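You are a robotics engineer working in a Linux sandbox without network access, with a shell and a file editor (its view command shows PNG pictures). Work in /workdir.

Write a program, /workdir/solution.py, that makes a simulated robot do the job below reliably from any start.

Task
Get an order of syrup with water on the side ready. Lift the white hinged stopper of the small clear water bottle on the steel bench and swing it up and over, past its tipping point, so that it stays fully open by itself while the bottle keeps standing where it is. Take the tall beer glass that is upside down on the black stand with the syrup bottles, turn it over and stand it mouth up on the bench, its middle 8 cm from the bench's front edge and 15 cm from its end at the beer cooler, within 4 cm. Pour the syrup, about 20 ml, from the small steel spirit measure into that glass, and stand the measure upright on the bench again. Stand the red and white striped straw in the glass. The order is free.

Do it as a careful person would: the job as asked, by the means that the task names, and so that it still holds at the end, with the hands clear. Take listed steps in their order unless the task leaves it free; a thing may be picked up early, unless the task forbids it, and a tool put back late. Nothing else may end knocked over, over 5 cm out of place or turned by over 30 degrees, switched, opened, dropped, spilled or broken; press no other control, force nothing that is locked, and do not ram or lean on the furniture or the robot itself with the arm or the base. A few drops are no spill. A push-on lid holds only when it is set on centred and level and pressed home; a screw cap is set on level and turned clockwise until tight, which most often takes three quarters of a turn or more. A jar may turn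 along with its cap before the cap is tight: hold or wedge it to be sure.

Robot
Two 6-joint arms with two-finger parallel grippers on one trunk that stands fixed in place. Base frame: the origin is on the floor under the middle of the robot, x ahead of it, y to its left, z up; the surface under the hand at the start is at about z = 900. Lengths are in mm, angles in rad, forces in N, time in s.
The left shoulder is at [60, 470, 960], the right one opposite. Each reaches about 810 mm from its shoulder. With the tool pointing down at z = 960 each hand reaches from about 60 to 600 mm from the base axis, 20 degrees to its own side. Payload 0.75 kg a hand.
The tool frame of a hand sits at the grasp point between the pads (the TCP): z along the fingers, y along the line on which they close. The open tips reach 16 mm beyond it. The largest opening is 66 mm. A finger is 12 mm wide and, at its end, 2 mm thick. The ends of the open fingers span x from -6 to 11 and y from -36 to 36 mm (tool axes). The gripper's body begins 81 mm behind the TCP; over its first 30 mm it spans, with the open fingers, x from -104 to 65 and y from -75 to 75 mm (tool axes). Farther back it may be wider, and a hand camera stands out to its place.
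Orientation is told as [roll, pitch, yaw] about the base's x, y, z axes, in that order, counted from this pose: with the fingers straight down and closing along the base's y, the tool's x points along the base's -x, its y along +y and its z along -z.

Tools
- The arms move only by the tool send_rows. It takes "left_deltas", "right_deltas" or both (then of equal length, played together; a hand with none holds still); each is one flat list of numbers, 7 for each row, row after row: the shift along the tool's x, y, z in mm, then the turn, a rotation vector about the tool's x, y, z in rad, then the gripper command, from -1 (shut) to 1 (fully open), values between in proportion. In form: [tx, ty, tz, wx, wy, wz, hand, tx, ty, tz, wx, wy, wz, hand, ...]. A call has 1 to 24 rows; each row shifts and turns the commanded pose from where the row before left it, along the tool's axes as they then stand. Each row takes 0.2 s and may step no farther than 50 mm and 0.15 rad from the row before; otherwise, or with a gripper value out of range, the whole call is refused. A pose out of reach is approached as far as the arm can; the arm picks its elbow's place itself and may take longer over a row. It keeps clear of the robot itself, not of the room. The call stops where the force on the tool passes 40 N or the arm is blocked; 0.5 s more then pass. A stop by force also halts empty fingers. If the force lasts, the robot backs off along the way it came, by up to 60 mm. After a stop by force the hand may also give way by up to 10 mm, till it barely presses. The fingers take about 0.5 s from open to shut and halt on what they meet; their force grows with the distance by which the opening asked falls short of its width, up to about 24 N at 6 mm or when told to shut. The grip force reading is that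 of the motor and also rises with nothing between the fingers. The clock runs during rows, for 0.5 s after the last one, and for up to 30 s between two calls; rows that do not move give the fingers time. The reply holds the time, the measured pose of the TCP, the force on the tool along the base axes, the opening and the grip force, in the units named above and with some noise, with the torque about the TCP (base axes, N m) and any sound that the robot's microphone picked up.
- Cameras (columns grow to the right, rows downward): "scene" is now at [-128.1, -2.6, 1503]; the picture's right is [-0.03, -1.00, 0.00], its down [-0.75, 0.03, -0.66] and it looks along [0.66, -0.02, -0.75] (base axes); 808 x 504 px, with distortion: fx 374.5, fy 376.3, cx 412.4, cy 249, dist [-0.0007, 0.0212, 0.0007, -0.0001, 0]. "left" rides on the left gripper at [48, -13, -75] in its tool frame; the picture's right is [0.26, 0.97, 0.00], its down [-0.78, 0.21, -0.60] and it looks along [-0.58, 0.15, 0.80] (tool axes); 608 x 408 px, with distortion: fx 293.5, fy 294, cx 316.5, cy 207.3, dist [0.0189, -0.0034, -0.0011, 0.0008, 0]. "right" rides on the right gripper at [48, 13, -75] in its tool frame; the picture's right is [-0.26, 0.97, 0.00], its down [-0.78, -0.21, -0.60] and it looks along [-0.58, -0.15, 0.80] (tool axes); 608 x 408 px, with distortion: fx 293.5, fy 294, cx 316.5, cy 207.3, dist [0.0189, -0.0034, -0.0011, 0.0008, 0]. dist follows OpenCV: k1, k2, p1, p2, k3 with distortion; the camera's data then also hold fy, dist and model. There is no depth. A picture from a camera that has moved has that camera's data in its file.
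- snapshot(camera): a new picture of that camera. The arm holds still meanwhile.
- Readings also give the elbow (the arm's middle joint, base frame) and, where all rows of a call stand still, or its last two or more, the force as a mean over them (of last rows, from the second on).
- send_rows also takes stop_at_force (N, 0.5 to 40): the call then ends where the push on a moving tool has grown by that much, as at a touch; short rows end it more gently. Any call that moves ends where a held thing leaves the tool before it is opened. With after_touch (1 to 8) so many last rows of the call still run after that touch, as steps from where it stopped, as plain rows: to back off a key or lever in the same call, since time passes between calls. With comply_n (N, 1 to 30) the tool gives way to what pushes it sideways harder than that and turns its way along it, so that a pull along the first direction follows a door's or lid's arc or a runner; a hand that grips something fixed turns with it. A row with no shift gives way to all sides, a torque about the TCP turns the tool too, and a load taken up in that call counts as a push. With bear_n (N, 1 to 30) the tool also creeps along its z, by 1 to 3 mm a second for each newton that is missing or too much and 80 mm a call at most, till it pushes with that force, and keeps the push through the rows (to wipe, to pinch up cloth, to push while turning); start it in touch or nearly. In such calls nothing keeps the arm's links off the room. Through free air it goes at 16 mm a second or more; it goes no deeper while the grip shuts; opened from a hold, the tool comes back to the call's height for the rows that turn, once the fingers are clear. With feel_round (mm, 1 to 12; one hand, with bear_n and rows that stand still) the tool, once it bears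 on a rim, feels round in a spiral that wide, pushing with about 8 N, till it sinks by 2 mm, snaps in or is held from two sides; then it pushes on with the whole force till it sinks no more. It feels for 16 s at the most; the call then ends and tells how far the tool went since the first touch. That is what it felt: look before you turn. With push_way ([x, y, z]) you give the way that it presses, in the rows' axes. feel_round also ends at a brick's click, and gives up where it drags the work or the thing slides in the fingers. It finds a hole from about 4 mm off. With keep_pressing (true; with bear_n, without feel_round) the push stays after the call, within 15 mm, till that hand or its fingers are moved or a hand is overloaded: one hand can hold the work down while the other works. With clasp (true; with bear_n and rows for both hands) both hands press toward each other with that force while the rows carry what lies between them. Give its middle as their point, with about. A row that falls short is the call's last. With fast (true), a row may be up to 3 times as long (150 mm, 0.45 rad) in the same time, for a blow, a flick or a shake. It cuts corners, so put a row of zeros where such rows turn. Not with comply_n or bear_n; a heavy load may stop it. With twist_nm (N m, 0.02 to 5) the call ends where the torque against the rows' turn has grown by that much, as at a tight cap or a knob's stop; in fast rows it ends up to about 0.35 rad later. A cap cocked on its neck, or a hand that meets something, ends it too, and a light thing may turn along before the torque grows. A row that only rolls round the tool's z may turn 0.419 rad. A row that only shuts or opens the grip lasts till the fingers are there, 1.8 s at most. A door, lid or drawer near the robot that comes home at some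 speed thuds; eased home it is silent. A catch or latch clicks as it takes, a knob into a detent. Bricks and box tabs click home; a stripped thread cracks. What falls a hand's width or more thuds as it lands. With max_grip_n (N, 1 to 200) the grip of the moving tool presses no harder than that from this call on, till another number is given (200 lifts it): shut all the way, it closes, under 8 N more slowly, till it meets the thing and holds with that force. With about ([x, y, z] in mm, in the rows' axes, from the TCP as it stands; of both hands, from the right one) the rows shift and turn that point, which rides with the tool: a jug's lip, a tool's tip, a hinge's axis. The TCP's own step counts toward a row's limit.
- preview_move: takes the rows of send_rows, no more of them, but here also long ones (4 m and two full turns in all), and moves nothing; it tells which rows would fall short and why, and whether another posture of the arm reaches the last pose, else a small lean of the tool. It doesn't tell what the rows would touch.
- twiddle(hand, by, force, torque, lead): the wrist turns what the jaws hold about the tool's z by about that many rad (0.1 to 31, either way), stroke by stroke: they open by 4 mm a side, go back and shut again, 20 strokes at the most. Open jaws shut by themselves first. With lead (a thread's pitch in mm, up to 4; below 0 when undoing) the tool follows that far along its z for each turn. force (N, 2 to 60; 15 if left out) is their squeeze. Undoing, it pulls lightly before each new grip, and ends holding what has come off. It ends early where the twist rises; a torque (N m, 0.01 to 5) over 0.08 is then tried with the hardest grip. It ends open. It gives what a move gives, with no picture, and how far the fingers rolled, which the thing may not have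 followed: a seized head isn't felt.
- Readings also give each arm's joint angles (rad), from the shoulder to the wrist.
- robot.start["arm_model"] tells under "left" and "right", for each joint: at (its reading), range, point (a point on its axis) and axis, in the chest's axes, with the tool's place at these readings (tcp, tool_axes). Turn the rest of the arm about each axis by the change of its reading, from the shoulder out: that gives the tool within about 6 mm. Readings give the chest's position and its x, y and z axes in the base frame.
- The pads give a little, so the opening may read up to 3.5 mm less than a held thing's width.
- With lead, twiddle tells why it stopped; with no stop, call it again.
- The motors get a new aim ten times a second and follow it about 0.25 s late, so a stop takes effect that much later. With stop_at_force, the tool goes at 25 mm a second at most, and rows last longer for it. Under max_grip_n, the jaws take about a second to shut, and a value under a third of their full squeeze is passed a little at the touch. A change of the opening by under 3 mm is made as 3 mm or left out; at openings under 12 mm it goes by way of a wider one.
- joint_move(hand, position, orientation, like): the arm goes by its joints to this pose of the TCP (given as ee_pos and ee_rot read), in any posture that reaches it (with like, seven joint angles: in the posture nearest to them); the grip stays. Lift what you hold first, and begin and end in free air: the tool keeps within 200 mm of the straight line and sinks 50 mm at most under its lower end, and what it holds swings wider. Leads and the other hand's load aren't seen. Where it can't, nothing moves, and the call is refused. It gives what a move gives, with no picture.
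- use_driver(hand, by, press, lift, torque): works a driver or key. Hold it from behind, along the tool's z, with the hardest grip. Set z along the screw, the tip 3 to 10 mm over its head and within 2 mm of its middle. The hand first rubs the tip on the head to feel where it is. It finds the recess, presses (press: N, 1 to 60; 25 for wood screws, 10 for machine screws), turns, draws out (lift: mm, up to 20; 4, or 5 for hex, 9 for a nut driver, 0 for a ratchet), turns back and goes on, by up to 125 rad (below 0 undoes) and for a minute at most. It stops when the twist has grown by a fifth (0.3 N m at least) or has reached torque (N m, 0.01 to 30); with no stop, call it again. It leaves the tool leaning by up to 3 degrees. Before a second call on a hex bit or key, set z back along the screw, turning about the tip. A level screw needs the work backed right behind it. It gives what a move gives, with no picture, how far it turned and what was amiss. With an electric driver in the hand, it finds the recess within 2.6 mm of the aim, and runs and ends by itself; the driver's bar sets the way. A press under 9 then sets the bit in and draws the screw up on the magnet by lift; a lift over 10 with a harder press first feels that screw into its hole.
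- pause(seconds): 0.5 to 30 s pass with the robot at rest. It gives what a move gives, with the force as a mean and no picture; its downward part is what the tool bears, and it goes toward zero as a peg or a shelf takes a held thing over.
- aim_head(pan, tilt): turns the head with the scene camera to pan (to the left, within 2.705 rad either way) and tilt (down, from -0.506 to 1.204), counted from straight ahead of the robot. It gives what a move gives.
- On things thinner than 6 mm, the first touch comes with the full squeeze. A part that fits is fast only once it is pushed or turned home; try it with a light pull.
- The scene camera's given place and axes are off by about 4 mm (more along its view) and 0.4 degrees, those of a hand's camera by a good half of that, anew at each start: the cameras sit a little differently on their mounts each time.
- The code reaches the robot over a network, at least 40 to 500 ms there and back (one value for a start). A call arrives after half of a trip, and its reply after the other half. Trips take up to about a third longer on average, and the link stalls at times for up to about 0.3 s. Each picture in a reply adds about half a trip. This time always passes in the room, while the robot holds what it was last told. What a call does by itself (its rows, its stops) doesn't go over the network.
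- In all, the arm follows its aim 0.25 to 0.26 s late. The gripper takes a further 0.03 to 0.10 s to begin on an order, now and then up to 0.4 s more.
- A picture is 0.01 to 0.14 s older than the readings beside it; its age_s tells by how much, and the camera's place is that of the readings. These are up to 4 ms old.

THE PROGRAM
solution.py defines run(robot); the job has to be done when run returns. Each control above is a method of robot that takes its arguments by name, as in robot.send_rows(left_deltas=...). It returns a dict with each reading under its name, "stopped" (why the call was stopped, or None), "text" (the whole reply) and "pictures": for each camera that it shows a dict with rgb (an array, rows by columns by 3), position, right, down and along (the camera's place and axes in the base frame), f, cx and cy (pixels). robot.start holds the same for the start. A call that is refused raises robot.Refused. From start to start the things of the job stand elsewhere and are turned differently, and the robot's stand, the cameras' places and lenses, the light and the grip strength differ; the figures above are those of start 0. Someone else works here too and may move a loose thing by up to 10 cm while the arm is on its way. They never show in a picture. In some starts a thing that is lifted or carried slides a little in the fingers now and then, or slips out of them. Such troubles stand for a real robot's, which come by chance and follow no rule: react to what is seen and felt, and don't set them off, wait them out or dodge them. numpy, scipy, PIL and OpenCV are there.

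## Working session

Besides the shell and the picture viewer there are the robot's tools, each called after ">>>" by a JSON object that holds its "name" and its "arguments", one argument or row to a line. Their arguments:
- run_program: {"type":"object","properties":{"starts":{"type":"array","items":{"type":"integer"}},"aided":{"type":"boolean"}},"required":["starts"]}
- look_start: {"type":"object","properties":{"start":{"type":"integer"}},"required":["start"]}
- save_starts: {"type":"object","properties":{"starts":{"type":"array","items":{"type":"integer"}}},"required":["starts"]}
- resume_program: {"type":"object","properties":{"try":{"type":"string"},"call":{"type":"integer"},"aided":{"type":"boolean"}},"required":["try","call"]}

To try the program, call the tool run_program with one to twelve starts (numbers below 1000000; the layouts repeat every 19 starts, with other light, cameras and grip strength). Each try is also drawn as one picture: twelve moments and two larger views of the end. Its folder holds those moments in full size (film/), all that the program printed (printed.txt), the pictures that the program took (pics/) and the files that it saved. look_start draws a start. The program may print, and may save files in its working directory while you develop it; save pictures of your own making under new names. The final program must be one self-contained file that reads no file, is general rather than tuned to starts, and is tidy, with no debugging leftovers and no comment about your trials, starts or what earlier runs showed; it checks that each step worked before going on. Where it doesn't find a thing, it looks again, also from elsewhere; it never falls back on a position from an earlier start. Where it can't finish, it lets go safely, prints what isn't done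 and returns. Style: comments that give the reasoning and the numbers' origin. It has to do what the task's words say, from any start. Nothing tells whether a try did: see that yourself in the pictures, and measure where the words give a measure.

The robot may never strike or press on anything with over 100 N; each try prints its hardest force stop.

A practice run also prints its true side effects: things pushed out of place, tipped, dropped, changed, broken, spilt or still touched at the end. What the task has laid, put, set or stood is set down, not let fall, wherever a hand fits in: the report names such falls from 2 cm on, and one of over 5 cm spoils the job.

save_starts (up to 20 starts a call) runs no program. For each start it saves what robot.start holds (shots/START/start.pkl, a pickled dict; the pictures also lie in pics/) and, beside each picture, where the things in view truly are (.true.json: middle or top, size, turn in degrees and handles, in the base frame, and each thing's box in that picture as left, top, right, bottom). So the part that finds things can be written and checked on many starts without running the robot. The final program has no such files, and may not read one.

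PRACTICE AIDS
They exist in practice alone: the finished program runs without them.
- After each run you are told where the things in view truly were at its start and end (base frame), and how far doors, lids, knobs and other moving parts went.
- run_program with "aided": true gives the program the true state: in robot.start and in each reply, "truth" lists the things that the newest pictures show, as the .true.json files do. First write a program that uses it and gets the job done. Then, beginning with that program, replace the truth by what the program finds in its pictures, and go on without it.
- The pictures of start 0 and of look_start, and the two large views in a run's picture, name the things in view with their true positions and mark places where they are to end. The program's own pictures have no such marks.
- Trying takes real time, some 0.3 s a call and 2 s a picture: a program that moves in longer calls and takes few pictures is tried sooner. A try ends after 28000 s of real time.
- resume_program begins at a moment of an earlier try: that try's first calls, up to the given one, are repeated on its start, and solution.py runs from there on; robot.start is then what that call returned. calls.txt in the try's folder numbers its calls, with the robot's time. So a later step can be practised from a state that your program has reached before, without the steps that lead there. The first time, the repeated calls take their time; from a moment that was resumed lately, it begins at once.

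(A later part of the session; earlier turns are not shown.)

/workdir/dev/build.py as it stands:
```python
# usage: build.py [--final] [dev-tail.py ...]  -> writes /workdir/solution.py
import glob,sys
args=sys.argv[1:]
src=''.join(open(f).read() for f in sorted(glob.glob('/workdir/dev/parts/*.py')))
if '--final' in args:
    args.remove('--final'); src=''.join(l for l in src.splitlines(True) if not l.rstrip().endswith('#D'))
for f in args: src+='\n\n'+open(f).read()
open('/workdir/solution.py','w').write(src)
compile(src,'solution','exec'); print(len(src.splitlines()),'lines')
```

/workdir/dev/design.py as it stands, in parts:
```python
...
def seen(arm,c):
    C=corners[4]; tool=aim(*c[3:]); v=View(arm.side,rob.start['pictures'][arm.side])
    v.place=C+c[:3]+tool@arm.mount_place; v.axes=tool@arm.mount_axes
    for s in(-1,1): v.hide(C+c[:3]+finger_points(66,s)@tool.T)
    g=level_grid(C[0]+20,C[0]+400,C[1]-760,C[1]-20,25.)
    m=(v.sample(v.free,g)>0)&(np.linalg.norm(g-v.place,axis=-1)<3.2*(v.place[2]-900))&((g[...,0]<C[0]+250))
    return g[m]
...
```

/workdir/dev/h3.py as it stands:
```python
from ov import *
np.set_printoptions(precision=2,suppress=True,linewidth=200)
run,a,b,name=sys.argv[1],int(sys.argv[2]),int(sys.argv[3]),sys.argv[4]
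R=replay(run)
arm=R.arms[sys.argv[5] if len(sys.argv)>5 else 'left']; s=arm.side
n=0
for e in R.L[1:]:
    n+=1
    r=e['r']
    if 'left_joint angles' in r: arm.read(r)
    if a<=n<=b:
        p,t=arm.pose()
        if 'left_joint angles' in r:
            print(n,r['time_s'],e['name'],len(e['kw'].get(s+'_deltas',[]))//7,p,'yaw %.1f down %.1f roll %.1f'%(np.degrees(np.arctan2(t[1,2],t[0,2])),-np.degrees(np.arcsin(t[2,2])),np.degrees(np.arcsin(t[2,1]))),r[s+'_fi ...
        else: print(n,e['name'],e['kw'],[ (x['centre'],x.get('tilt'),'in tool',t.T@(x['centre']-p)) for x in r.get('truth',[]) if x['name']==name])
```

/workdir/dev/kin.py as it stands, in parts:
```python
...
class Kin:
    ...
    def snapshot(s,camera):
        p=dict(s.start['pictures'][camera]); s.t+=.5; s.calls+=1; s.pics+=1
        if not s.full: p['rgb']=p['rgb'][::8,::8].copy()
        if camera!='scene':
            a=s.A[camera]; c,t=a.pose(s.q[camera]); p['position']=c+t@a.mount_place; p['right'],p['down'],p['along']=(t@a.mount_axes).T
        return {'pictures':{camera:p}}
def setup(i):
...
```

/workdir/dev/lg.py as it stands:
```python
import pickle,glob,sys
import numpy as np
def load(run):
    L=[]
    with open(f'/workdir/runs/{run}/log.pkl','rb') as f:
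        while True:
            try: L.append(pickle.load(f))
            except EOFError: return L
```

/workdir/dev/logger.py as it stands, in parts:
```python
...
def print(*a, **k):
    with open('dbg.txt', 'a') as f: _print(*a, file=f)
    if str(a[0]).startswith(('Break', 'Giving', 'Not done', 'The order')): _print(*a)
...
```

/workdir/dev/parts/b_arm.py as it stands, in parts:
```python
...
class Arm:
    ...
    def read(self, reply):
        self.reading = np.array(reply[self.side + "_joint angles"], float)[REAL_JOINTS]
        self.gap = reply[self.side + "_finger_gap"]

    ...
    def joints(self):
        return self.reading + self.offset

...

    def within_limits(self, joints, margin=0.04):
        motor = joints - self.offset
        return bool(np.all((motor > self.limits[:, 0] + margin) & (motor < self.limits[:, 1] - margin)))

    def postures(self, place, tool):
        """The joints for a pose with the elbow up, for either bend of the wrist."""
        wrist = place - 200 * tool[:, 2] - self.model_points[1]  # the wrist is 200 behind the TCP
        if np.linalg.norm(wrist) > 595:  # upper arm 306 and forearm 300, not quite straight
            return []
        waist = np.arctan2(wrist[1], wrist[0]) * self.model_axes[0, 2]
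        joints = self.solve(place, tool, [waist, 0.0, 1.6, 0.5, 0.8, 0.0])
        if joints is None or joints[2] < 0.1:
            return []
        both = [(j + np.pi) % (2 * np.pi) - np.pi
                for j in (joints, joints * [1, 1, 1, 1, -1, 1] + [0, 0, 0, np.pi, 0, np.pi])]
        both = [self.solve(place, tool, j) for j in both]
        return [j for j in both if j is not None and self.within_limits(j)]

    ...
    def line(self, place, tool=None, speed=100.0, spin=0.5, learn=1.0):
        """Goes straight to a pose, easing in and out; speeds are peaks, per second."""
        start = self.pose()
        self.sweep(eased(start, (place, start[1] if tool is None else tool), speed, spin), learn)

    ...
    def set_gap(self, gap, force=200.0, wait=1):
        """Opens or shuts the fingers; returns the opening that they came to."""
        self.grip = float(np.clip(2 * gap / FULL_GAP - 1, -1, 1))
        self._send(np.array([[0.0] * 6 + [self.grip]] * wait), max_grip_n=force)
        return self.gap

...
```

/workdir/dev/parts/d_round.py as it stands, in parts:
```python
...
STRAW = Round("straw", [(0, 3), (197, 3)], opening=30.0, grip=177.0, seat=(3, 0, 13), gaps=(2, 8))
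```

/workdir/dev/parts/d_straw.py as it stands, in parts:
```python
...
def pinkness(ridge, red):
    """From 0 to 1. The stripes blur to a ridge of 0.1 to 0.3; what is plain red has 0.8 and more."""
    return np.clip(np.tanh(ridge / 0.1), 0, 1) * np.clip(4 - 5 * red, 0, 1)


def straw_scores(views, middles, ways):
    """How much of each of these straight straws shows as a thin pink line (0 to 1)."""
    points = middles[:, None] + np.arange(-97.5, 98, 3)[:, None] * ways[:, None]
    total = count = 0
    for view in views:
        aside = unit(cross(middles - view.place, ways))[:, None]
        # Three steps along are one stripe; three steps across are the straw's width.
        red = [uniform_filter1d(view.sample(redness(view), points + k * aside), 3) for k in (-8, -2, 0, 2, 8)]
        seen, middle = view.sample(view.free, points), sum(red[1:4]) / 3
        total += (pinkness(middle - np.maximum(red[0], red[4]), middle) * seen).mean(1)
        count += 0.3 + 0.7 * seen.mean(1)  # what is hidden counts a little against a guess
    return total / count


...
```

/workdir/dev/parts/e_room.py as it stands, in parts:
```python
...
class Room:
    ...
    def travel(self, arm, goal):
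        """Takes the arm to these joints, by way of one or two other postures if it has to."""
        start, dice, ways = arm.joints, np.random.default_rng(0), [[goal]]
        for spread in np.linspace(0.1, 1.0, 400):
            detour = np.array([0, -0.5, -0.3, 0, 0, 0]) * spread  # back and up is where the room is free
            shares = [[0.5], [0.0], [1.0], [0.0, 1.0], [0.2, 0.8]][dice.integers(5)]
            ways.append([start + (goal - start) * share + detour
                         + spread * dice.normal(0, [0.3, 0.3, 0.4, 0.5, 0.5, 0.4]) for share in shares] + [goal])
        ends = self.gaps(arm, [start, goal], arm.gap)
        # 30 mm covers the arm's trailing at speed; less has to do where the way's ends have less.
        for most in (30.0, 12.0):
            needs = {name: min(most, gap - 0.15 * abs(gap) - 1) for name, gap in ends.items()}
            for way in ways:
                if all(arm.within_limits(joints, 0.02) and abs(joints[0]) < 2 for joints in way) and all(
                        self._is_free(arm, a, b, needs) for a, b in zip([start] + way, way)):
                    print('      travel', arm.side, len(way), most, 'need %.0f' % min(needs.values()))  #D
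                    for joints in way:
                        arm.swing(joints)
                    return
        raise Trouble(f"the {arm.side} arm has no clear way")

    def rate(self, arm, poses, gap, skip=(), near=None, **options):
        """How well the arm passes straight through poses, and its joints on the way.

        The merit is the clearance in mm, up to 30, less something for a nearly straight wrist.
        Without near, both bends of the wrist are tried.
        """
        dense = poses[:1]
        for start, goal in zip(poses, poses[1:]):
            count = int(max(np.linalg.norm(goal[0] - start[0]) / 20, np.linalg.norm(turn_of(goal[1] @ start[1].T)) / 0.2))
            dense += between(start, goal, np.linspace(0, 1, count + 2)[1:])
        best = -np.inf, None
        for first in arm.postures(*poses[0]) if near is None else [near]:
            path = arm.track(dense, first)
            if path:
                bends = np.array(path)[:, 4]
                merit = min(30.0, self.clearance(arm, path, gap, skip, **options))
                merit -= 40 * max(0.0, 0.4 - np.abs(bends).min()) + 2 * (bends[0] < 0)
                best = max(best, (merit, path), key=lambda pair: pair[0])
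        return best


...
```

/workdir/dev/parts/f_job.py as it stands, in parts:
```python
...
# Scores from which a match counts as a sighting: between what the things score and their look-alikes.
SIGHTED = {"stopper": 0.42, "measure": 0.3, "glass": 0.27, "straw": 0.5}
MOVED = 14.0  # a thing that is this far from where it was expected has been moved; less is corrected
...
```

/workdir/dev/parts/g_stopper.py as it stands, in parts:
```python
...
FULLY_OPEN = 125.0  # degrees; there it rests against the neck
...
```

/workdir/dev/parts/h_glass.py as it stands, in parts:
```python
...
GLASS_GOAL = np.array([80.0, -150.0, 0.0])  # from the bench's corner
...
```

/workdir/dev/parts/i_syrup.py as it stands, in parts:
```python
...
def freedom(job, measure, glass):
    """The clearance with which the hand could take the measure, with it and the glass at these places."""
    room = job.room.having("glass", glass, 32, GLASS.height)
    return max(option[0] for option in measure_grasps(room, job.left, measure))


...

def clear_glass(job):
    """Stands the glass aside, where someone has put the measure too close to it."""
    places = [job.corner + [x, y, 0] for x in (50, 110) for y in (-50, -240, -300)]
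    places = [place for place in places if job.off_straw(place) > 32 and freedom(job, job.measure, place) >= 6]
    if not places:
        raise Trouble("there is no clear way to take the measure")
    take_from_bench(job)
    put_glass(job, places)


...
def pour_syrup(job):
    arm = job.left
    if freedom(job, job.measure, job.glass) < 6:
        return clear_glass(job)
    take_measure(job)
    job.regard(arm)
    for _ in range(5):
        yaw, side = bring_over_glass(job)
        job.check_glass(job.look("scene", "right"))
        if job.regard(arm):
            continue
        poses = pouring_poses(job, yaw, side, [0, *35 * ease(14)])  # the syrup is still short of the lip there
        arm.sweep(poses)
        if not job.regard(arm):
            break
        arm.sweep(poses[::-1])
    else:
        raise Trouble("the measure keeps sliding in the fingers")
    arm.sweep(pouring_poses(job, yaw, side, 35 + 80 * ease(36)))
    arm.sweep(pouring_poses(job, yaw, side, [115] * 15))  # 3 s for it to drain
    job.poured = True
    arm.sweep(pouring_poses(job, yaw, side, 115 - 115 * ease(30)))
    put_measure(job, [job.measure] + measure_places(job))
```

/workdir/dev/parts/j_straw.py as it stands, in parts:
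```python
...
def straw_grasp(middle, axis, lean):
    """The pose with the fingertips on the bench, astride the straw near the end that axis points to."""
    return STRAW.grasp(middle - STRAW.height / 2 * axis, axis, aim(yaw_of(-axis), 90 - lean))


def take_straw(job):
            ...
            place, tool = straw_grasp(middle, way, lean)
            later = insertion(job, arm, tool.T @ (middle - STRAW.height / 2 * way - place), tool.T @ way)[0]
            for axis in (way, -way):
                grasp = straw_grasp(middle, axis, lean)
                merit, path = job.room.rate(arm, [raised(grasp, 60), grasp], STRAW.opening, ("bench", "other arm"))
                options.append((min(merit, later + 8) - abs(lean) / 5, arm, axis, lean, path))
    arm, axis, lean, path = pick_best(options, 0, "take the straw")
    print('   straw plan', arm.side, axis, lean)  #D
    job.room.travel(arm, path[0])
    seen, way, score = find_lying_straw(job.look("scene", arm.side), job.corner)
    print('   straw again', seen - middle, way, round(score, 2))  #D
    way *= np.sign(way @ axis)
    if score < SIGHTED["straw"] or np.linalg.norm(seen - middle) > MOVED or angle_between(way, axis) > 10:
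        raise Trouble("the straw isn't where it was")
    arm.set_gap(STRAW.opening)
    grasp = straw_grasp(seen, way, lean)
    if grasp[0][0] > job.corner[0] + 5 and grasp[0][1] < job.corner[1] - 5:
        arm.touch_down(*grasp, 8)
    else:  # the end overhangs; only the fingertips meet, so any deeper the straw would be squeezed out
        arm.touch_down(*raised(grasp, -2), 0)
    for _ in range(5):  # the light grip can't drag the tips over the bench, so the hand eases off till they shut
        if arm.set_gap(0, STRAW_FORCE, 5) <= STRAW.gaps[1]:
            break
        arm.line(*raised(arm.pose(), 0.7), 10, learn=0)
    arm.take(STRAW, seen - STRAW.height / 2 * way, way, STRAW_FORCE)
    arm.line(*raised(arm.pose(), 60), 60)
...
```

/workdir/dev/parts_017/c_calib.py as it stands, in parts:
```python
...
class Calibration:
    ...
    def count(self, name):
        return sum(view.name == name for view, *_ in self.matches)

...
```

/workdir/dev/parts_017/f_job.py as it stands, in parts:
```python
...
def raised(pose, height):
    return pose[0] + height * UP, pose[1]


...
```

```bash
cd /workdir/dev; cat > s4.py <<'E'
import lg, numpy as np, sys
np.set_printoptions(precision=2,suppress=True,linewidth=200)
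L=lg.load('022_start123'); print(np.array(L[0]['r']['arm_model']['right']['range']).T)
for i in range(193,215):
    r=L[i]['r']
    if 'right_joint angles' in r: print(i,L[i]['name'],np.array(r['right_joint angles']),r['right_ee_pos'],r['right_force'])
E
python3 s4.py; python3 h3.py 022_start123 170 192 'paper straw' right | grep -v match | cut -c1-200
```

```text
[[-3.05 -1.82  0.    0.03 -3.05 -1.83 -3.05]
 [ 3.05  1.22  0.    3.11  3.05  2.2   3.05]]
194 send_rows [0.68 0.3  0.   1.23 0.06 1.53 1.84] [414.5, -171.0, 1041.1] [-16.2, -11.8, -8.3]
195 send_rows [ 0.63  0.62  0.    0.94 -0.07  1.79  3.  ] [454.9, -196.8, 976.4] [-21.5, -15.2, -6.8]
198 send_rows [ 0.63  0.63  0.    0.93 -0.06  1.8   3.  ] [456.0, -196.9, 975.6] [-19.7, -13.1, -6.3]
199 send_rows [ 0.63  0.65  0.    1.07 -0.06  1.66  3.  ] [455.0, -199.1, 926.2] [6.2, 5.2, 5.4]
200 send_rows [ 0.63  0.64  0.    1.07 -0.06  1.65  3.  ] [455.4, -198.2, 926.7] [-2.3, -1.1, -8.0]
201 send_rows [ 0.63  0.64  0.    1.07 -0.06  1.66  3.01] [455.0, -196.4, 930.4] [-0.3, -0.1, -6.9]
202 send_rows [ 0.63  0.64  0.    1.07 -0.06  1.67  3.01] [453.5, -197.3, 931.2] [6.5, 4.0, 0.2]
203 send_rows [ 0.63  0.64  0.    1.07 -0.06  1.66  3.01] [454.6, -196.8, 930.1] [4.9, 3.1, 2.9]
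204 send_rows [ 0.63  0.64  0.    1.09 -0.06  1.63  3.01] [454.9, -196.6, 922.8] [2.3, 1.9, 5.3]
205 send_rows [ 0.63  0.65  0.    1.1  -0.06  1.62  3.02] [454.2, -197.5, 916.0] [2.6, 2.1, 7.7]
206 send_rows [ 0.63  0.65  0.    1.1  -0.06  1.62  3.02] [454.2, -197.5, 915.9] [1.6, 2.0, 7.9]
207 send_rows [ 0.63  0.65  0.    1.1  -0.06  1.62  3.02] [454.2, -197.6, 915.9] [1.4, 1.5, 8.7]
208 send_rows [ 0.61  0.65  0.    1.1  -0.07  1.62  3.02] [461.4, -205.8, 916.3] [13.1, 3.5, 10.5]
209 send_rows [ 0.61  0.65  0.    1.1  -0.08  1.62  3.02] [461.5, -206.0, 916.5] [10.7, 7.5, 4.9]
210 send_rows [ 0.71 -0.    0.    1.57  0.18  1.2   0.68] [365.9, -161.3, 1080.2] [12.9, 10.6, 6.5]
211 send_rows [ 0.76 -0.33  0.    1.8   0.31  0.99 -0.48] [302.9, -167.1, 1145.5] [9.2, 9.0, 8.4]
170 367.7 send_rows 0 [ 296.03 -170.35 1151.64] yaw 67.7 down 46.8 roll -0.3 66.0 0.0 [0.4, -0.3, 0.7] None
171 371.4 send_rows 0 [ 296.03 -170.35 1151.64] yaw 67.7 down 46.8 roll -0.3 66.0 0.1 [-0.7, -0.1, -0.3] None
172 372.6 send_rows 0 [ 296.03 -170.35 1151.64] yaw 67.7 down 46.8 roll -0.3 66.0 0.1 [0.2, -0.2, -0.9] None
173 snapshot {'camera': 'scene'} [([369.0, -175.0, 903.0], 0, 'in tool', array([153.74, -68.1 , 197.22]))]
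174 snapshot {'camera': 'left'} [([369.0, -175.0, 903.0], 0, 'in tool', array([153.74, -68.1 , 197.22]))]
175 snapshot {'camera': 'right'} [([369.0, -175.0, 903.0], 0, 'in tool', array([153.74, -68.1 , 197.22]))]
176 380.8 send_rows 9 [ 304.05 -222.38  978.4 ] yaw 38.4 down 74.3 roll -0.3 66.0 0.1 [1.6, 0.1, 5.2] None
177 snapshot {'camera': 'scene'} [([369.0, -175.0, 903.0], 0, 'in tool', array([-56.93,  -4.38,  94.28]))]
178 snapshot {'camera': 'right'} [([369.0, -175.0, 903.0], 0, 'in tool', array([-56.93,  -4.38,  94.28]))]
179 382.9 send_rows 1 [ 303.21 -221.57  977.66] yaw 39.5 down 74.5 roll 0.0 30.0 0.0 [0.6, 1.2, 4.7] None
180 385.1 send_rows 8 [ 302.59 -219.23  930.76] yaw 39.5 down 74.6 roll 0.0 30.0 0.1 [2.7, 1.6, 7.7] None
181 386.2 send_rows 2 [ 302.35 -219.45  928.41] yaw 39.3 down 74.9 roll 0.1 30.0 0.1 [-1.4, -1.3, 3.2] None
182 387.4 send_rows 3 [ 303.24 -218.55  921.65] yaw 39.3 down 74.9 roll 0.1 30.0 0.0 [0.6, 1.5, 7.1] None
183 388.8 send_rows 4 [ 303.36 -220.75  917.65] yaw 39.0 down 74.5 roll 0.0 30.0 0.1 [-0.1, 2.3, 19.5] None
184 394.0 send_rows 5 [ 306.59 -224.84  917.31] yaw 36.6 down 74.5 roll -0.7 0.0 5.4 [1.4, -5.2, 17.3] None
185 395.6 send_rows 5 [ 306.84 -224.54  917.41] yaw 36.7 down 74.4 roll -0.7 0.0 4.0 [1.4, -6.4, 16.6] None
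186 397.0 send_rows 0 [ 306.81 -224.48  917.43] yaw 36.4 down 74.4 roll -0.8 0.0 4.8 [-0.5, -6.2, 17.0] None
187 398.5 send_rows 0 [ 306.81 -224.48  917.43] yaw 36.4 down 74.4 roll -0.8 0.0 4.6 [0.2, -4.6, 16.4] None
188 401.3 send_rows 11 [ 290.07 -236.8   982.7 ] yaw 35.4 down 74.6 roll -1.1 0.0 4.5 [-0.1, 0.1, -10.0] None
189 403.1 send_rows 4 [ 289.76 -236.69  983.44] yaw 35.6 down 74.7 roll -1.0 65.6 0.1 [0.1, 0.2, -9.2] None
190 405.6 send_rows 9 [ 298.03 -171.08 1145.18] yaw 68.1 down 48.0 roll 0.1 65.6 0.0 [-1.3, 1.9, -7.5] None
191 snapshot {'camera': 'scene'} [([396.0, -258.0, 903.0], 157, 'in tool', array([ 194.47, -123.99,  150.37]))]
192 snapshot {'camera': 'left'} [([396.0, -258.0, 903.0], 157, 'in tool', array([ 194.47, -123.99,  150.37]))]
```

```bash
cd /workdir/dev; python3 h3.py 022_start117 143 166 'paper straw' right | grep -v match | cut -c1-200; sed -n 148,160p ../runs/022_start117/calls.txt | cut -c1-120; cp ../solution.py /tmp/sol_022.py
```

```text
143 snapshot {'camera': 'right'} [([431.0, -44.0, 903.0], 0, 'in tool', array([ 75.25, -79.21, 266.51]))]
144 345.2 send_rows 19 [357.72 -36.36 978.28] yaw -6.6 down 75.1 roll 0.3 65.9 0.0 [-6.4, -14.0, -3.1] None
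145 snapshot {'camera': 'scene'} [([431.0, -44.0, 903.0], 0, 'in tool', array([-51.85,   1.98,  91.67]))]
146 snapshot {'camera': 'right'} [([431.0, -44.0, 903.0], 0, 'in tool', array([-51.85,   1.98,  91.67]))]
147 347.4 send_rows 1 [358.05 -36.38 977.55] yaw -7.4 down 74.8 roll 0.1 29.9 0.0 [-6.2, -12.3, -1.7] None
148 349.7 send_rows 8 [360.05 -38.31 928.44] yaw -8.8 down 75.0 roll -0.3 29.9 0.0 [2.7, 5.1, 6.0] None
149 350.8 send_rows 2 [359.44 -37.85 927.22] yaw -8.7 down 75.2 roll -0.3 29.9 0.0 [1.7, 2.6, -4.3] None
150 351.9 send_rows 2 [360.48 -36.72 932.55] yaw -6.4 down 74.9 roll 0.3 29.9 0.1 [-1.2, -2.6, -8.6] None
151 352.9 send_rows 2 [359.44 -38.09 930.03] yaw -7.2 down 74.9 roll 0.1 29.9 0.0 [6.7, 11.7, 3.3] None
152 354.2 send_rows 3 [359.01 -36.44 925.3 ] yaw -6.8 down 74.9 roll 0.2 29.9 0.0 [2.8, 4.3, 6.9] None
153 355.9 send_rows 5 [359.65 -35.78 918.17] yaw -7.4 down 74.6 roll -0.0 30.2 0.4 [6.1, 13.1, 12.1] None
154 357.3 send_rows 4 [359.73 -35.59 918.19] yaw -7.2 down 74.6 roll 0.0 30.6 1.6 [4.1, 8.7, 15.4] None
155 358.4 send_rows 2 [360.02 -36.13 918.04] yaw -7.3 down 74.7 roll 0.0 29.9 0.1 [4.7, 7.3, 1.7] None
156 361.8 send_rows 5 [360.01 -37.51 917.1 ] yaw -7.8 down 75.1 roll -0.1 0.0 8.8 [2.3, 5.6, 1.5] None
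157 363.5 send_rows 5 [360.01 -37.51 917.1 ] yaw -7.8 down 75.1 roll -0.1 0.0 9.1 [2.6, 5.0, 0.4] None
158 365.0 send_rows 0 [360.01 -37.51 917.1 ] yaw -7.8 down 75.1 roll -0.1 0.0 9.6 [2.4, 4.5, 0.2] None
159 366.4 send_rows 0 [360.01 -37.51 917.1 ] yaw -7.8 down 75.1 roll -0.1 0.0 9.3 [1.5, 3.7, 1.2] None
160 369.3 send_rows 11 [341.91 -33.7  985.53] yaw -7.7 down 75.2 roll -0.1 0.0 9.3 [-0.3, -1.8, -8.8] None
161 371.1 send_rows 4 [341.45 -33.17 986.97] yaw -7.1 down 75.1 roll 0.0 65.9 0.1 [1.8, 0.8, -6.6] None
162 375.7 send_rows 19 [ 311.44 -126.53 1147.71] yaw 67.9 down 47.8 roll -0.1 65.9 0.1 [9.1, 12.0, 8.4] None
163 snapshot {'camera': 'scene'} [([433.0, -113.0, 903.0], 157, 'in tool', array([ 121.71, -107.17,  220.33]))]
164 snapshot {'camera': 'left'} [([433.0, -113.0, 903.0], 157, 'in tool', array([ 121.71, -107.17,  220.33]))]
165 snapshot {'camera': 'right'} [([433.0, -113.0, 903.0], 157, 'in tool', array([ 121.71, -107.17,  220.33]))]
166 386.2 send_rows 19 [ 355.82 -104.33  973.42] yaw -11.0 down 74.9 roll -0.4 65.9 0.1 [-9.4, -16.1, -6.0] None
148 349.7 s send_rows
149 350.8 s send_rows
150 351.9 s send_rows
151 352.9 s send_rows
152 354.2 s send_rows
153 355.9 s send_rows
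154 357.3 s send_rows
155 358.4 s send_rows
156 361.8 s send_rows
157 363.5 s send_rows
158 365.0 s send_rows
159 366.4 s send_rows
160 369.3 s send_rows
```

```bash
cd /workdir; cat > solution.py <<'E'
def run(robot):
    for camera in ("scene", "right"):
        r = robot.snapshot(camera=camera)
        print(camera, [(t['centre'], t.get('turn')) for t in r.get('truth', []) if t['name'] == 'paper straw'])
E
```

```text
(no output)
```

>>> {"name": "resume_program", "arguments": {
  "try": "022_start117",
  "call": 149,
  "aided": true
}}

```text
start 117: the program ran to its end; ended at 351 s after 2 calls; force stops 0; side effects: none; picture: runs/023_start117/film.png
truly, at the start (base frame, mm): swing stopper middle [498.0, 30.0, 1143.0], turned to 0.0 degrees (shut 0.0, open 125.0); tall beer glass middle [588.0, 501.0, 979.0], turned 75.0 degrees; steel work bench top [670.0, -410.0, 900.0], turned -90.0 degrees; spirit measure middle [535.0, 261.0, 944.0], turned -91.0 degrees; paper straw middle [431.0, -44.0, 903.0], turned -7.0 degrees; black steel stand middle [784.0, 670.0, 450.0], turned -90.0 degrees; water flow lever middle [485.0, 613.0, 1274.0], turned to 80.0 degrees (shut 0.0, open 90.0); faceted tumbler middle [446.0, 651.0, 1021.0], turned -80.0 degrees; chilled water tap handle middle [453.0, 648.0, 1339.0], turned to 0.0 degrees (shut 0.0, open 48.0); paper towel middle [469.0, 688.0, 971.0], its own corners [[396.0, 825.0, 973.0], [396.0, 569.0, 947.0], [542.0, 562.0, 950.0], [542.0, 825.0, 974.0]], 96% lying open; drip tray grid middle [469.0, 701.0, 970.0], turned -90.0 degrees; beer tap handle middle [453.0, 733.0, 1345.0], turned to 0.0 degrees (shut 0.0, open 48.0); syrup bottle cap middle [666.0, 481.0, 1206.0], turned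 -48.0 degrees; peach syrup bottle middle [666.0, 481.0, 1058.0], turned -48.0 degrees; bar spoon middle [585.0, -310.0, 904.0], turned -90.0 degrees; braided beer hose middle [452.0, 562.0, 768.0]
truly, at the end (base frame, mm): swing stopper middle [473.0, 32.0, 1088.0], turned to 125.0 degrees (shut 0.0, open 125.0); tall beer glass middle [389.0, 187.0, 979.0], turned 1.0 degrees; steel work bench top [670.0, -410.0, 900.0], turned -90.0 degrees; spirit measure middle [536.0, 259.0, 944.0], turned -81.0 degrees; paper straw middle [433.0, -113.0, 903.0], turned -9.0 degrees; black steel stand middle [784.0, 670.0, 450.0], turned -90.0 degrees; small water bottle middle [500.0, 31.0, 1023.0], turned -93.0 degrees; faceted tumbler middle [640.0, -80.0, 949.0], turned -50.0 degrees; faceted tumbler middle [648.0, 20.0, 949.0], turned -70.0 degrees; faceted tumbler middle [640.0, 120.0, 949.0], turned -90.0 degrees; tuna sandwich sign middle [680.0, -145.0, 901.0], turned 0.0 degrees; card reader cancel key middle [605.0, 256.0, 925.0], slid to -0.0 (shut 0.0, open 2.0); top drawer middle [542.0, -300.0, 779.0], slid to 0.0 (shut 0.0, open 475.0); card reader zero key middle [607.0, 240.0, 925.0], slid to -0.0 (shut 0.0, open 2.0); card reader enter key middle [609.0, 223.0, 925.0], slid to -0.0 (shut 0.0, open 2.0); chilled water tap handle middle [453.0, 648.0, 1339.0], turned to 0.0 degrees (shut 0.0, open 48.0)
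truly, parts that move: swing stopper turns from 0 (shut) to 125 (open) degrees: 0 at the start, 0 to 125 on the way, 125 at the end; water flow lever turns from 0 (shut) to 90 (open) degrees: 80 at the start, 80 to 80 on the way, 80 at the end; chilled water tap handle turns from 0 (shut) to 48 (open) degrees: 0 at the start, 0 to 0 on the way, 0 at the end; beer tap handle turns from 0 (shut) to 48 (open) degrees: 0 at the start, 0 to 0 on the way, 0 at the end; card reader cancel key slides from 0 (shut) to 2 (open) mm: -0 at the start, -0 to -0 on the way, -0 at the end; card reader zero key slides from 0 (shut) to 2 (open) mm: -0 at the start, -0 to -0 on the way, -0 at the end; card reader enter key slides from 0 (shut) to 2 (open) mm: -0 at the start, -0 to -0 on the way, -0 at the end; card reader seven key slides from 0 (shut) to 2 (open) mm: -0 at the start, -0 to -0 on the way, -0 at the end
scene [([433.0, -113.0, 903.0], None)]
right [([433.0, -113.0, 903.0], None)]
```

```bash
cd /workdir/dev
python3 - <<'E'
import re
def sub(f,a,b):
    s=open('parts/'+f).read(); assert s.count(a)==1,(f,a,s.count(a)); open('parts/'+f,'w').write(s.replace(a,b))
sub('d_straw.py','''    """From 0 to 1. The stripes blur to a ridge of 0.1 to 0.3; what is plain red has 0.8 and more."""
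    return np.clip(np.tanh(ridge / 0.1), 0, 1)''','''    """From 0 to 1. The stripes blur to a ridge of 0.05 (in glare) to 0.3; plain red has 0.8 and more."""
    return np.clip(np.tanh(ridge / 0.06), 0, 1)''')
sub('d_straw.py','''        total += (pinkness(middle - np.maximum(red[0], red[4]), middle) * seen).mean(1)
        count += 0.3 + 0.7 * seen.mean(1)  # what is hidden counts a little against a guess
    return total / count
''','''        total += pinkness(middle - np.maximum(red[0], red[4]), middle) * seen
        count += seen
    # A stretch that no picture shows counts a little against a guess.
    return (total / np.maximum(count, 1)).mean(1) / (0.3 + 0.7 * (count > 0).mean(1))
''')
sub('f_job.py','"straw": 0.5}','"straw": 0.4}')
sub('b_arm.py','''    def within_limits(self, joints, margin=0.04):
        motor = joints - self.offset
        return bool(np.all((motor > self.limits[:, 0] + margin) & (motor < self.limits[:, 1] - margin)))
''','''    def slack(self, joints):
        """How near any joint comes to the end of its range."""
        motor = np.asarray(joints) - self.offset
        return np.minimum(motor - self.limits[:, 0], self.limits[:, 1] - motor).min()
''')
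sub('b_arm.py','if j is not None and self.within_limits(j)]','if j is not None and self.slack(j) > 0.04]')
sub('b_arm.py','''            if joints is None or not self.within_limits(joints) or abs(joints[4]) < 0.12 \\
                    or joints[4] * near[4] < 0 or joints[2] < 0.35:''','''            if joints is None or self.slack(joints) < 0.01 or joints[4] * np.sign(near[4]) < 0.12 or joints[2] < 0.35:''')
sub('e_room.py','''                if all(arm.within_limits(joints, 0.02) and abs(joints[0]) < 2 for joints in way) and all(''','''                if arm.slack(way) > 0.005 and all(abs(joints[0]) < 2 for joints in way) and all(''')
sub('e_room.py','''        The merit is the clearance in mm, up to 30, less something for a nearly straight wrist.
        Without near, both bends of the wrist are tried.''','''        The merit is the clearance in mm, up to 30, less something for a nearly straight wrist and
        for a joint that has no range left for corrections. Without near, both bends are tried.''')
sub('e_room.py','''                merit -= 40 * max(0.0, 0.4 - np.abs(bends).min()) + 2 * (bends[0] < 0)
''','''                merit -= 40 * max(0.0, 0.4 - np.abs(bends).min()) + 2 * (bends[0] < 0)
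                merit -= 150 * max(0.0, 0.12 - arm.slack(path))
''')
sub('j_straw.py','''    job.room.travel(arm, path[0])
    seen, way, score''','''    arm.set_gap(STRAW.opening)
    job.room.travel(arm, path[0])
    arm.line(*raised(straw_grasp(middle, axis, lean), 20), 50)
    seen, way, score''')
sub('j_straw.py','''    arm.set_gap(STRAW.opening)
    grasp = straw_grasp(seen, way, lean)''','''    grasp = straw_grasp(seen, way, lean)''')
E
grep -n within_limits parts/* *.py | head; cat k1.py; sed -n 1,200p kin.py
```

```text
design.py:15:        js=[j for j in arm.postures(C+c[:3],aim(*c[3:])) if j[4]>0.3 and arm.within_limits(j,0.2) and j[2]>0.6]
from kin import *
for i in map(int,sys.argv[1:]):
    rob=setup(i); print('== start',i,rob.C,rob.W['measure'][0]-rob.C); t=time.time()
    run(rob); print('time',round(rob.t),'calls',rob.calls,'pics',rob.pics,'cpu',round(time.time()-t),flush=True)
# offline kinematic stand-in: finders are replaced by the truth of a small world
import glob,pickle,sys,time,traceback
src=''.join(open(f).read() for f in sorted(glob.glob('/workdir/dev/parts/*.py')))
exec(compile(src,'solution','exec'))
from geo import start,truth
np.set_printoptions(precision=2,suppress=True,linewidth=200)
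SAG[:]=0; PLAY[:]=0
def corner_of(i):
    bx,by,_=truth(i%19)['steel work bench']['top']; return np.array([bx-360,by+750,900.])
def _save(job): pass
def _Log(r): return r
class Kin:
    Refused=RuntimeError
    def __init__(s,i):
        s.start=start(i); s.T=truth(i); s.A={k:Arm(s,k) for k in('left','right')}; s.q={k:a.reading.copy() for k,a in s.A.items()}
        s.gap={k:66. for k in s.A}; s.t=0; s.calls=0; s.held={}; s.hook=None; s.full=False; s.worst={}; s.pics=0; s.tag=''; s.last=s.reply()
    def reply(s):
        r={'stopped':None,'time_s':s.t}
        for k in s.A: r[k+'_joint angles']=np.insert(s.q[k],2,0); r[k+'_finger_gap']=s.gap[k]; r[k+'_force']=[0,0,0]
        s.calls+=1; s.t+=0.9; s.last=r; return r
    def aim_head(s,**k): return s.reply()
    def pause(s,seconds): s.t+=seconds; return s.reply()
    def carry(s,k):
        p,t=s.A[k].pose(s.q[k])
        if k in s.held:
            th,f,a=s.held[k]; s.W[th.name]=p+t@f,t@a
            if th is MEASURE and (t@a)[2]<0: s.W['poured']=np.linalg.norm((p+t@(f+88*a)-s.W['glass'][0])[:2])<35
        if k=='right' and s.gap[k]==0:
            d=p-s.W['hinge']
            if np.linalg.norm(d)<60: s.W['opening']=min(125,max(s.W['opening'],np.degrees(np.arctan2(-d[0],d[2]))+20))
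        if s.hook: s.hook(s,k,p,t)
    def lowest(s,k,p,t):
        low=(p+np.vstack([finger_points(s.gap[k],1),finger_points(s.gap[k],-1)])@t.T)
        if k in s.held:
            th,f,a=s.held[k]; low=np.vstack([low,p+th.load(f,a)[:,:3]@t.T])
        return low[:,2].min()
    def send_rows(s,left_deltas=None,right_deltas=None,**o):
        k='left' if left_deltas else 'right'; a=s.A[k]; p,t=a.pose(s.cmd.get(k,s.q[k]))
        rows=np.reshape(left_deltas or right_deltas,(-1,7)); assert len(rows)<=24
        for r in rows:
            assert np.linalg.norm(r[:3])<=50 and np.linalg.norm(r[3:6])<=.15
            p=p+t@r[:3]; t=t@turn(r[3:6]); q=a.solve(p,t,s.q[k]); assert q is not None; s.cmd[k]=q; s.t+=.2
            up=max(0,TOP-s.lowest(k,p,t)); s.q[k]=a.solve(p+up*UP,t,q) if up else q
            if r[6]>-1:
                s.gap[k]=(r[6]+1)*33
                if k in s.held:
                    th=s.held.pop(k)[0]; f,ax=s.W[th.name]; print('      [released %s at'%th.name,f-s.C,'tilt %.0f]'%angle_between(ax,UP))
                    if th is not STRAW: s.W[th.name]=(np.r_[f[:2],TOP],UP) if ax[2]>0 else (np.r_[f[:2],TOP+th.height],-UP)
            elif k not in s.held and s.gap[k]>0 and s.gap[k]!=45:
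                s.gap[k]=45 if np.linalg.norm(p-s.W['hinge']+22*UP)<10 else 0
                for th,w in ((GLASS,47),(MEASURE,23),(STRAW,5)):
                    f,ax=s.W[th.name]
                    if th is STRAW and ax@t[:,0]<0: f,ax=f+197*ax,-ax
                    if np.linalg.norm(f+th.grip*ax-p-t@th.seat)<10: s.held[k]=th,t.T@(f-p),t.T@ax; s.gap[k]=w
            s.carry(k)
        return s.reply()
    def joint_move(s,hand,position,orientation,like):
        s.cmd[hand]=s.q[hand]=np.delete(like,2); s.t+=1.2; s.carry(hand); return s.reply()
    def snapshot(s,camera):
        p=dict(s.start['pictures'][camera]); s.t+=.5; s.calls+=1; s.pics+=1
        if not s.full: p['rgb']=p['rgb'][::8,::8].copy()
        if camera!='scene':
            a=s.A[camera]; c,t=a.pose(s.q[camera]); p['position']=c+t@a.mount_place; p['right'],p['down'],p['along']=(t@a.mount_axes).T
        return {'pictures':{camera:p}}
def setup(i):
    rob=Kin(i); T=rob.T; C=rob.C=corner_of(i); G=globals(); rob.cmd={}
    way=heading(T['paper straw']['yaw'])
    W=rob.W=dict(measure=(np.r_[T['spirit measure']['centre'][:2],900.],UP),glass=(np.r_[T['tall beer glass']['centre'][:2],1058.],-UP),
       straw=(np.array(T['paper straw']['centre'],float)-98.5*way,way),hinge=np.array(T['swing stopper']['pivot'],float),opening=0.,poured=False)
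    G['find_corner']=lambda v:C
    G['find_hinge']=lambda v,c,a=UP:(W['hinge'],.7); G['find_swing']=lambda v,h:-EX; G['find_stopper']=lambda *a:(W['opening'],W['hinge'],.7)
    for th in (GLASS,MEASURE):
        th.find=lambda v,f,a=UP,n=th.name:(W[n][0],.7 if W[n][1]@a>.9 and np.linalg.norm(f-W[n][0],axis=1).min()<6 else .1)
        th.spot=lambda v,f,a,n=th.name:W[n][0]
        th.in_hand=lambda *a,n=th.name:W[n]
    def lying(v,c):
        f,a=W['straw']
        if abs(a[2])<.1 and abs(f[2]-903)<5: return f+98.5*a,a.copy(),.9
        return f,EX,.2
    G['find_lying_straw']=lying
    G['find_held_straw']=lambda *a:(*W['straw'],.9)
    G['find_standing_straw']=lambda v,g:(g,UP,.9 if W['straw'][1][2]>.8 and np.linalg.norm(W['straw'][0]-g)<40 else .1)
    G['syrup_shade']=lambda v,g:float(W['poured'])
    Calibration.add=lambda s,v:True; Calibration.count=lambda s,n:6
    def take(s,th,f,a,force=200.,old=TAKE):
        old(s,th,f,a,force)
        if th is STRAW: rob.held[s.side]=(th,s.foot,s.axis)
    Arm.take=take
    return rob
TAKE=Arm.take
def slide(rob,k,shift,angle):
    th,f,a=rob.held[k]; g=f+th.grip*a; a=turn(np.radians(angle)*EY)@a; rob.held[k]=th,g+shift-th.grip*a,a; print('      [slid]',th.name,a)
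```

```bash
cd /workdir/dev; (python3 k1.py 0 1 2 3 4 5 6 7 8 9 > /tmp/k_a.txt 2>&1 &); python3 k1.py 10 11 12 13 14 15 16 17 18 > /tmp/k_b.txt 2>&1; sleep 45; cat /tmp/k_a.txt /tmp/k_b.txt | awk '/^== /{printf "\n%s %s: ",$2,$3} /plan (take|put|pour|stand|push|hold)/{printf "%s%s ",substr($2,1,2) substr($4,1,2),"=" $NF} /Break|Giving|Not done|ready|Error/{printf "%s ",$0} /^time/{printf "%s",$2}' | cut -c1-250
```

```text
start 0: pust=30.0 hobo=28.4 tame=11.5 stme=12.0 tagl=5.1 stgl=26.3 tame=30.0 po13=13.4 stme=22.4 tast=17.9 pust=24.8 The order is ready. 423
start 1: pust=30.0 hobo=30.0 tagl=6.2 stgl=26.3 tame=30.0 po13=13.1 stme=22.2 tast=27.0 pust=24.8 The order is ready. 388
start 2: pust=30.0 hobo=30.0 tagl=6.2 stgl=26.3 tame=30.0 po13=13.1 stme=22.1 tast=27.0 pust=24.8 The order is ready. 392
start 3: pust=28.0 hobo=30.0 tagl=6.5 stgl=29.5 tame=20.6 po13=13.4 stme=21.7 tast=27.0 pust=24.0 The order is ready. 383
start 4: pust=30.0 hobo=30.0 tagl=6.5 stgl=26.3 tame=14.7 po13=13.1 stme=21.6 tast=27.0 pust=24.9 The order is ready. 383
start 5: pust=30.0 hobo=30.0 tame=30.0 stme=28.3 tagl=5.1 stgl=26.3 tame=30.0 po13=13.4 stme=22.5 tast=27.0 pust=24.8 The order is ready. 421
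start 6: pust=30.0 hobo=30.0 tagl=6.5 stgl=26.3 tame=18.7 po13=13.1 stme=21.7 tast=27.0 pust=24.9 The order is ready. 384
start 7: pust=30.0 hobo=30.0 tagl=6.5 stgl=26.3 tame=26.7 po12=12.9 stme=18.9 tast=27.0 pust=24.8 The order is ready. 390
start 8: pust=30.0 hobo=30.0 tame=30.0 stme=29.7 tagl=5.1 stgl=29.5 tame=30.0 po13=13.4 stme=22.4 tast=27.0 pust=24.9 The order is ready. 409
start 9: pust=30.0 hobo=30.0 tame=30.0 stme=29.7 tagl=5.1 stgl=29.5 tame=30.0 po13=13.4 stme=22.4 tast=27.0 pust=24.9 The order is ready. 410
start 10: pust=30.0 hobo=30.0 tagl=5.1 stgl=26.3 tame=30.0 po13=13.4 stme=22.4 tast=27.0 pust=24.8 The order is ready. 392
start 11: pust=26.0 hobo=30.0 tagl=6.5 stgl=29.5 tame=25.2 po13=13.4 stme=22.5 tast=21.8 pust=14.0 The order is ready. 377
start 12: pust=30.0 hobo=30.0 tagl=5.1 stgl=29.5 tame=28.1 po13=13.1 stme=21.9 tast=27.0 pust=24.9 The order is ready. 383
start 13: pust=26.0 hobo=30.0 tagl=6.2 stgl=29.5 tame=30.0 po13=13.1 stme=22.2 tast=27.0 pust=24.6 The order is ready. 370
start 14: pust=30.0 hobo=28.4 tagl=6.5 stgl=26.3 tame=30.0 po13=13.4 stme=22.5 tast=27.0 pust=24.9 The order is ready. 382
start 15: pust=30.0 hobo=30.0 tame=29.8 stme=29.7 tagl=5.1 stgl=26.3 tame=30.0 po13=13.4 stme=22.5 tast=27.0 pust=24.8 The order is ready. 425
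start 16: pust=30.0 hobo=30.0 tame=29.5 stme=29.2 tagl=5.1 stgl=26.4 tame=30.0 po13=13.4 stme=22.4 tast=27.0 pust=24.8 The order is ready. 419
start 17: pust=30.0 hobo=30.0 tame=30.0 stme=29.3 tagl=5.1 stgl=26.3 tame=30.0 po13=13.4 stme=22.4 tast=27.0 pust=24.9 The order is ready. 422
start 18: pust=26.0 hobo=30.0 tame=30.0 stme=28.9 tagl=5.1 stgl=29.5 tame=30.0 po13=13.4 stme=22.3 tast=27.0 pust=24.7 The order is ready. 411
```

```bash
cd /workdir/dev; cat > t_rec.py <<'E'
# dev: first attempts fall short on purpose, so that the recovery paths run
_open, _stand = open_stopper, stand_glass
_n = Counter()
def open_stopper(job):
    global FULLY_OPEN
    _n['o'] += 1
    if _n['o'] == 1: FULLY_OPEN = 95.0 + 10 * (round(job.corner[1] / 50) % 2)
    try: _open(job)
    finally: FULLY_OPEN = 125.0
def stand_glass(job):
    global GLASS_GOAL
    _n['g'] += 1
    if _n['g'] == 1 and freedom(job, job.measure, job.corner + GLASS_GOAL) >= 6: GLASS_GOAL = np.array([95.0, -60.0, 0.0])
    try: _stand(job)
    finally: GLASS_GOAL = np.array([80.0, -150.0, 0.0])
def make_room(job): pass
E
python3 build.py logger.py t_rec.py; cat > k6.py <<'E'
from kin import *
exec(open('t_rec.py').read(),vars(sys.modules['kin']))
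import kin
for i in map(int,sys.argv[1:]):
    rob=setup(i); print('== start',i,rob.C,rob.W['measure'][0]-rob.C); kin.run(rob)
E
python3 k6.py 5 8 0 7 | grep "==\|STEP\|Break\|Giv\|ready\|Not\|released"
```

```text
1938 lines
== start 5 [260. 290. 900.] [  78. -226.    0.]
STEP open_stopper 88.10000000000053
STEP open_stopper 159.29999999999967
STEP stand_glass 190.99999999999858
      [released glass at [ 94.98 -59.97   0.  ] tilt 0]
STEP stand_glass 259.3999999999963
      [released glass at [  79.98 -149.99    0.  ] tilt 0]
STEP pour_syrup 312.0999999999941
      [released measure at [185.01 -85.01   0.  ] tilt 0]
STEP stand_straw 399.09999999999036
      [released straw at [  86.75 -144.12   17.08] tilt 4]
The order is ready.
== start 8 [310. 290. 900.] [ 192. -217.    0.]
STEP open_stopper 87.30000000000051
STEP stand_glass 153.79999999999987
      [released glass at [  79.99 -149.96    0.  ] tilt 0]
STEP pour_syrup 223.49999999999756
      [released glass at [ 49.98 -49.97   0.01] tilt 0]
STEP stand_glass 272.7999999999959
      [released glass at [  79.99 -150.      0.  ] tilt 0]
STEP pour_syrup 327.6999999999936
      [released glass at [ 49.98 -49.94   0.02] tilt 0]
STEP stand_glass 377.1999999999916
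      [released glass at [  79.99 -150.      0.  ] tilt 0]
STEP pour_syrup 432.0999999999893
      [released glass at [ 50.   -49.89   0.03] tilt 0]
STEP stand_glass 481.59999999998723
      [released glass at [  79.98 -150.      0.  ] tilt 0]
STEP pour_syrup 536.4999999999889
      [released glass at [ 50.04 -49.8    0.04] tilt 0]
STEP stand_glass 585.9999999999948
      [released glass at [  79.98 -150.      0.  ] tilt 0]
STEP pour_syrup 640.9000000000015
      [released glass at [ 50.13 -49.66   0.05] tilt 0]
STEP stand_straw 690.4000000000074
      [released straw at [ 55.47 -42.46  17.14] tilt 4]
Not done: the glass stands mouth up in its place; the syrup is in the glass.
== start 0 [260. 240. 900.] [ 241. -217.    0.]
STEP open_stopper 89.10000000000055
STEP stand_glass 160.89999999999958
      [released glass at [  80.   -149.97    0.  ] tilt 0]
STEP pour_syrup 228.29999999999734
Breaking off pour_syrup: there is no clear way to take the measure.
STEP pour_syrup 236.59999999999718
Breaking off pour_syrup: there is no clear way to take the measure.
STEP pour_syrup 244.89999999999702
Breaking off pour_syrup: there is no clear way to take the measure.
STEP pour_syrup 253.19999999999686
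Breaking off pour_syrup: there is no clear way to take the measure.
STEP pour_syrup 261.49999999999665
Breaking off pour_syrup: there is no clear way to take the measure.
STEP stand_straw 269.7999999999964
      [released straw at [  87.   -144.34   17.03] tilt 4]
Not done: the syrup is in the glass.
== start 7 [260. 340. 900.] [ 103. -240.    0.]
STEP open_stopper 87.70000000000053
STEP stand_glass 158.49999999999972
      [released glass at [  79.99 -149.96    0.  ] tilt 0]
STEP pour_syrup 230.39999999999728
      [released measure at [ 102.97 -239.99    0.  ] tilt 0]
STEP stand_straw 319.5999999999937
      [released straw at [  86.64 -143.95   17.03] tilt 4]
The order is ready.
```

```bash
cd /workdir/dev; cat > ed.py <<'E'
def sub(f,a,b):
    s=open('/workdir/dev/parts/'+f).read(); assert s.count(a)==1,(f,a,s.count(a)); open('/workdir/dev/parts/'+f,'w').write(s.replace(a,b))
E
python3 - <<'E'
from ed import sub
sub('i_syrup.py','        return clear_glass(job)\n','        clear_glass(job)\n')
sub('i_syrup.py','for x in (50, 110) for y in (-50, -240, -300)]','for x in (50, 110) for y in (-50, -240, -300, -380, -450)]')
E
python3 k6.py 5 8 0 9 | grep "==\|STEP\|Break\|Giv\|ready\|Not\|released"; python3 build.py logger.py t_rec.py
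```

```text
== start 5 [260. 290. 900.] [  78. -226.    0.]
STEP open_stopper 88.10000000000053
STEP open_stopper 159.29999999999967
STEP stand_glass 190.99999999999858
      [released glass at [ 94.98 -59.97   0.  ] tilt 0]
STEP stand_glass 259.3999999999963
      [released glass at [  79.98 -149.99    0.  ] tilt 0]
STEP pour_syrup 312.0999999999941
      [released measure at [185.01 -85.01   0.  ] tilt 0]
STEP stand_straw 399.09999999999036
      [released straw at [  86.75 -144.12   17.08] tilt 4]
The order is ready.
== start 8 [310. 290. 900.] [ 192. -217.    0.]
STEP open_stopper 87.30000000000051
STEP stand_glass 153.79999999999987
      [released glass at [  79.99 -149.96    0.  ] tilt 0]
STEP pour_syrup 223.49999999999756
      [released glass at [ 49.98 -49.97   0.01] tilt 0]
      [released measure at [ 191.95 -217.03    0.  ] tilt 0]
STEP stand_glass 357.3999999999922
      [released glass at [  79.98 -149.99    0.  ] tilt 0]
STEP stand_straw 412.2999999999899
      [released straw at [  87.14 -144.59   17.06] tilt 4]
The order is ready.
== start 0 [260. 240. 900.] [ 241. -217.    0.]
STEP open_stopper 89.10000000000055
STEP stand_glass 160.89999999999958
      [released glass at [  80.   -149.97    0.  ] tilt 0]
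STEP pour_syrup 228.29999999999734
      [released glass at [  50.   -379.98    0.01] tilt 0]
Breaking off pour_syrup: there is no clear way to pour.
      [released measure at [185.01 -84.99   0.  ] tilt 0]
STEP stand_glass 329.39999999999344
      [released glass at [  79.99 -149.99    0.  ] tilt 0]
STEP pour_syrup 383.79999999999114
      [released measure at [185. -85.   0.] tilt 0]
STEP stand_straw 464.09999999998774
      [released straw at [  86.99 -144.36   17.03] tilt 4]
The order is ready.
== start 9 [310. 290. 900.] [ 153. -225.    0.]
STEP open_stopper 87.30000000000051
STEP stand_glass 153.79999999999987
      [released glass at [  79.99 -149.96    0.  ] tilt 0]
STEP pour_syrup 223.49999999999756
      [released glass at [ 49.98 -49.97   0.01] tilt 0]
      [released measure at [ 152.95 -225.03    0.  ] tilt 0]
STEP stand_glass 357.79999999999217
      [released glass at [  79.98 -149.99    0.  ] tilt 0]
STEP stand_straw 412.69999999998987
      [released straw at [  87.11 -144.57   17.06] tilt 4]
The order is ready.
1938 lines
```

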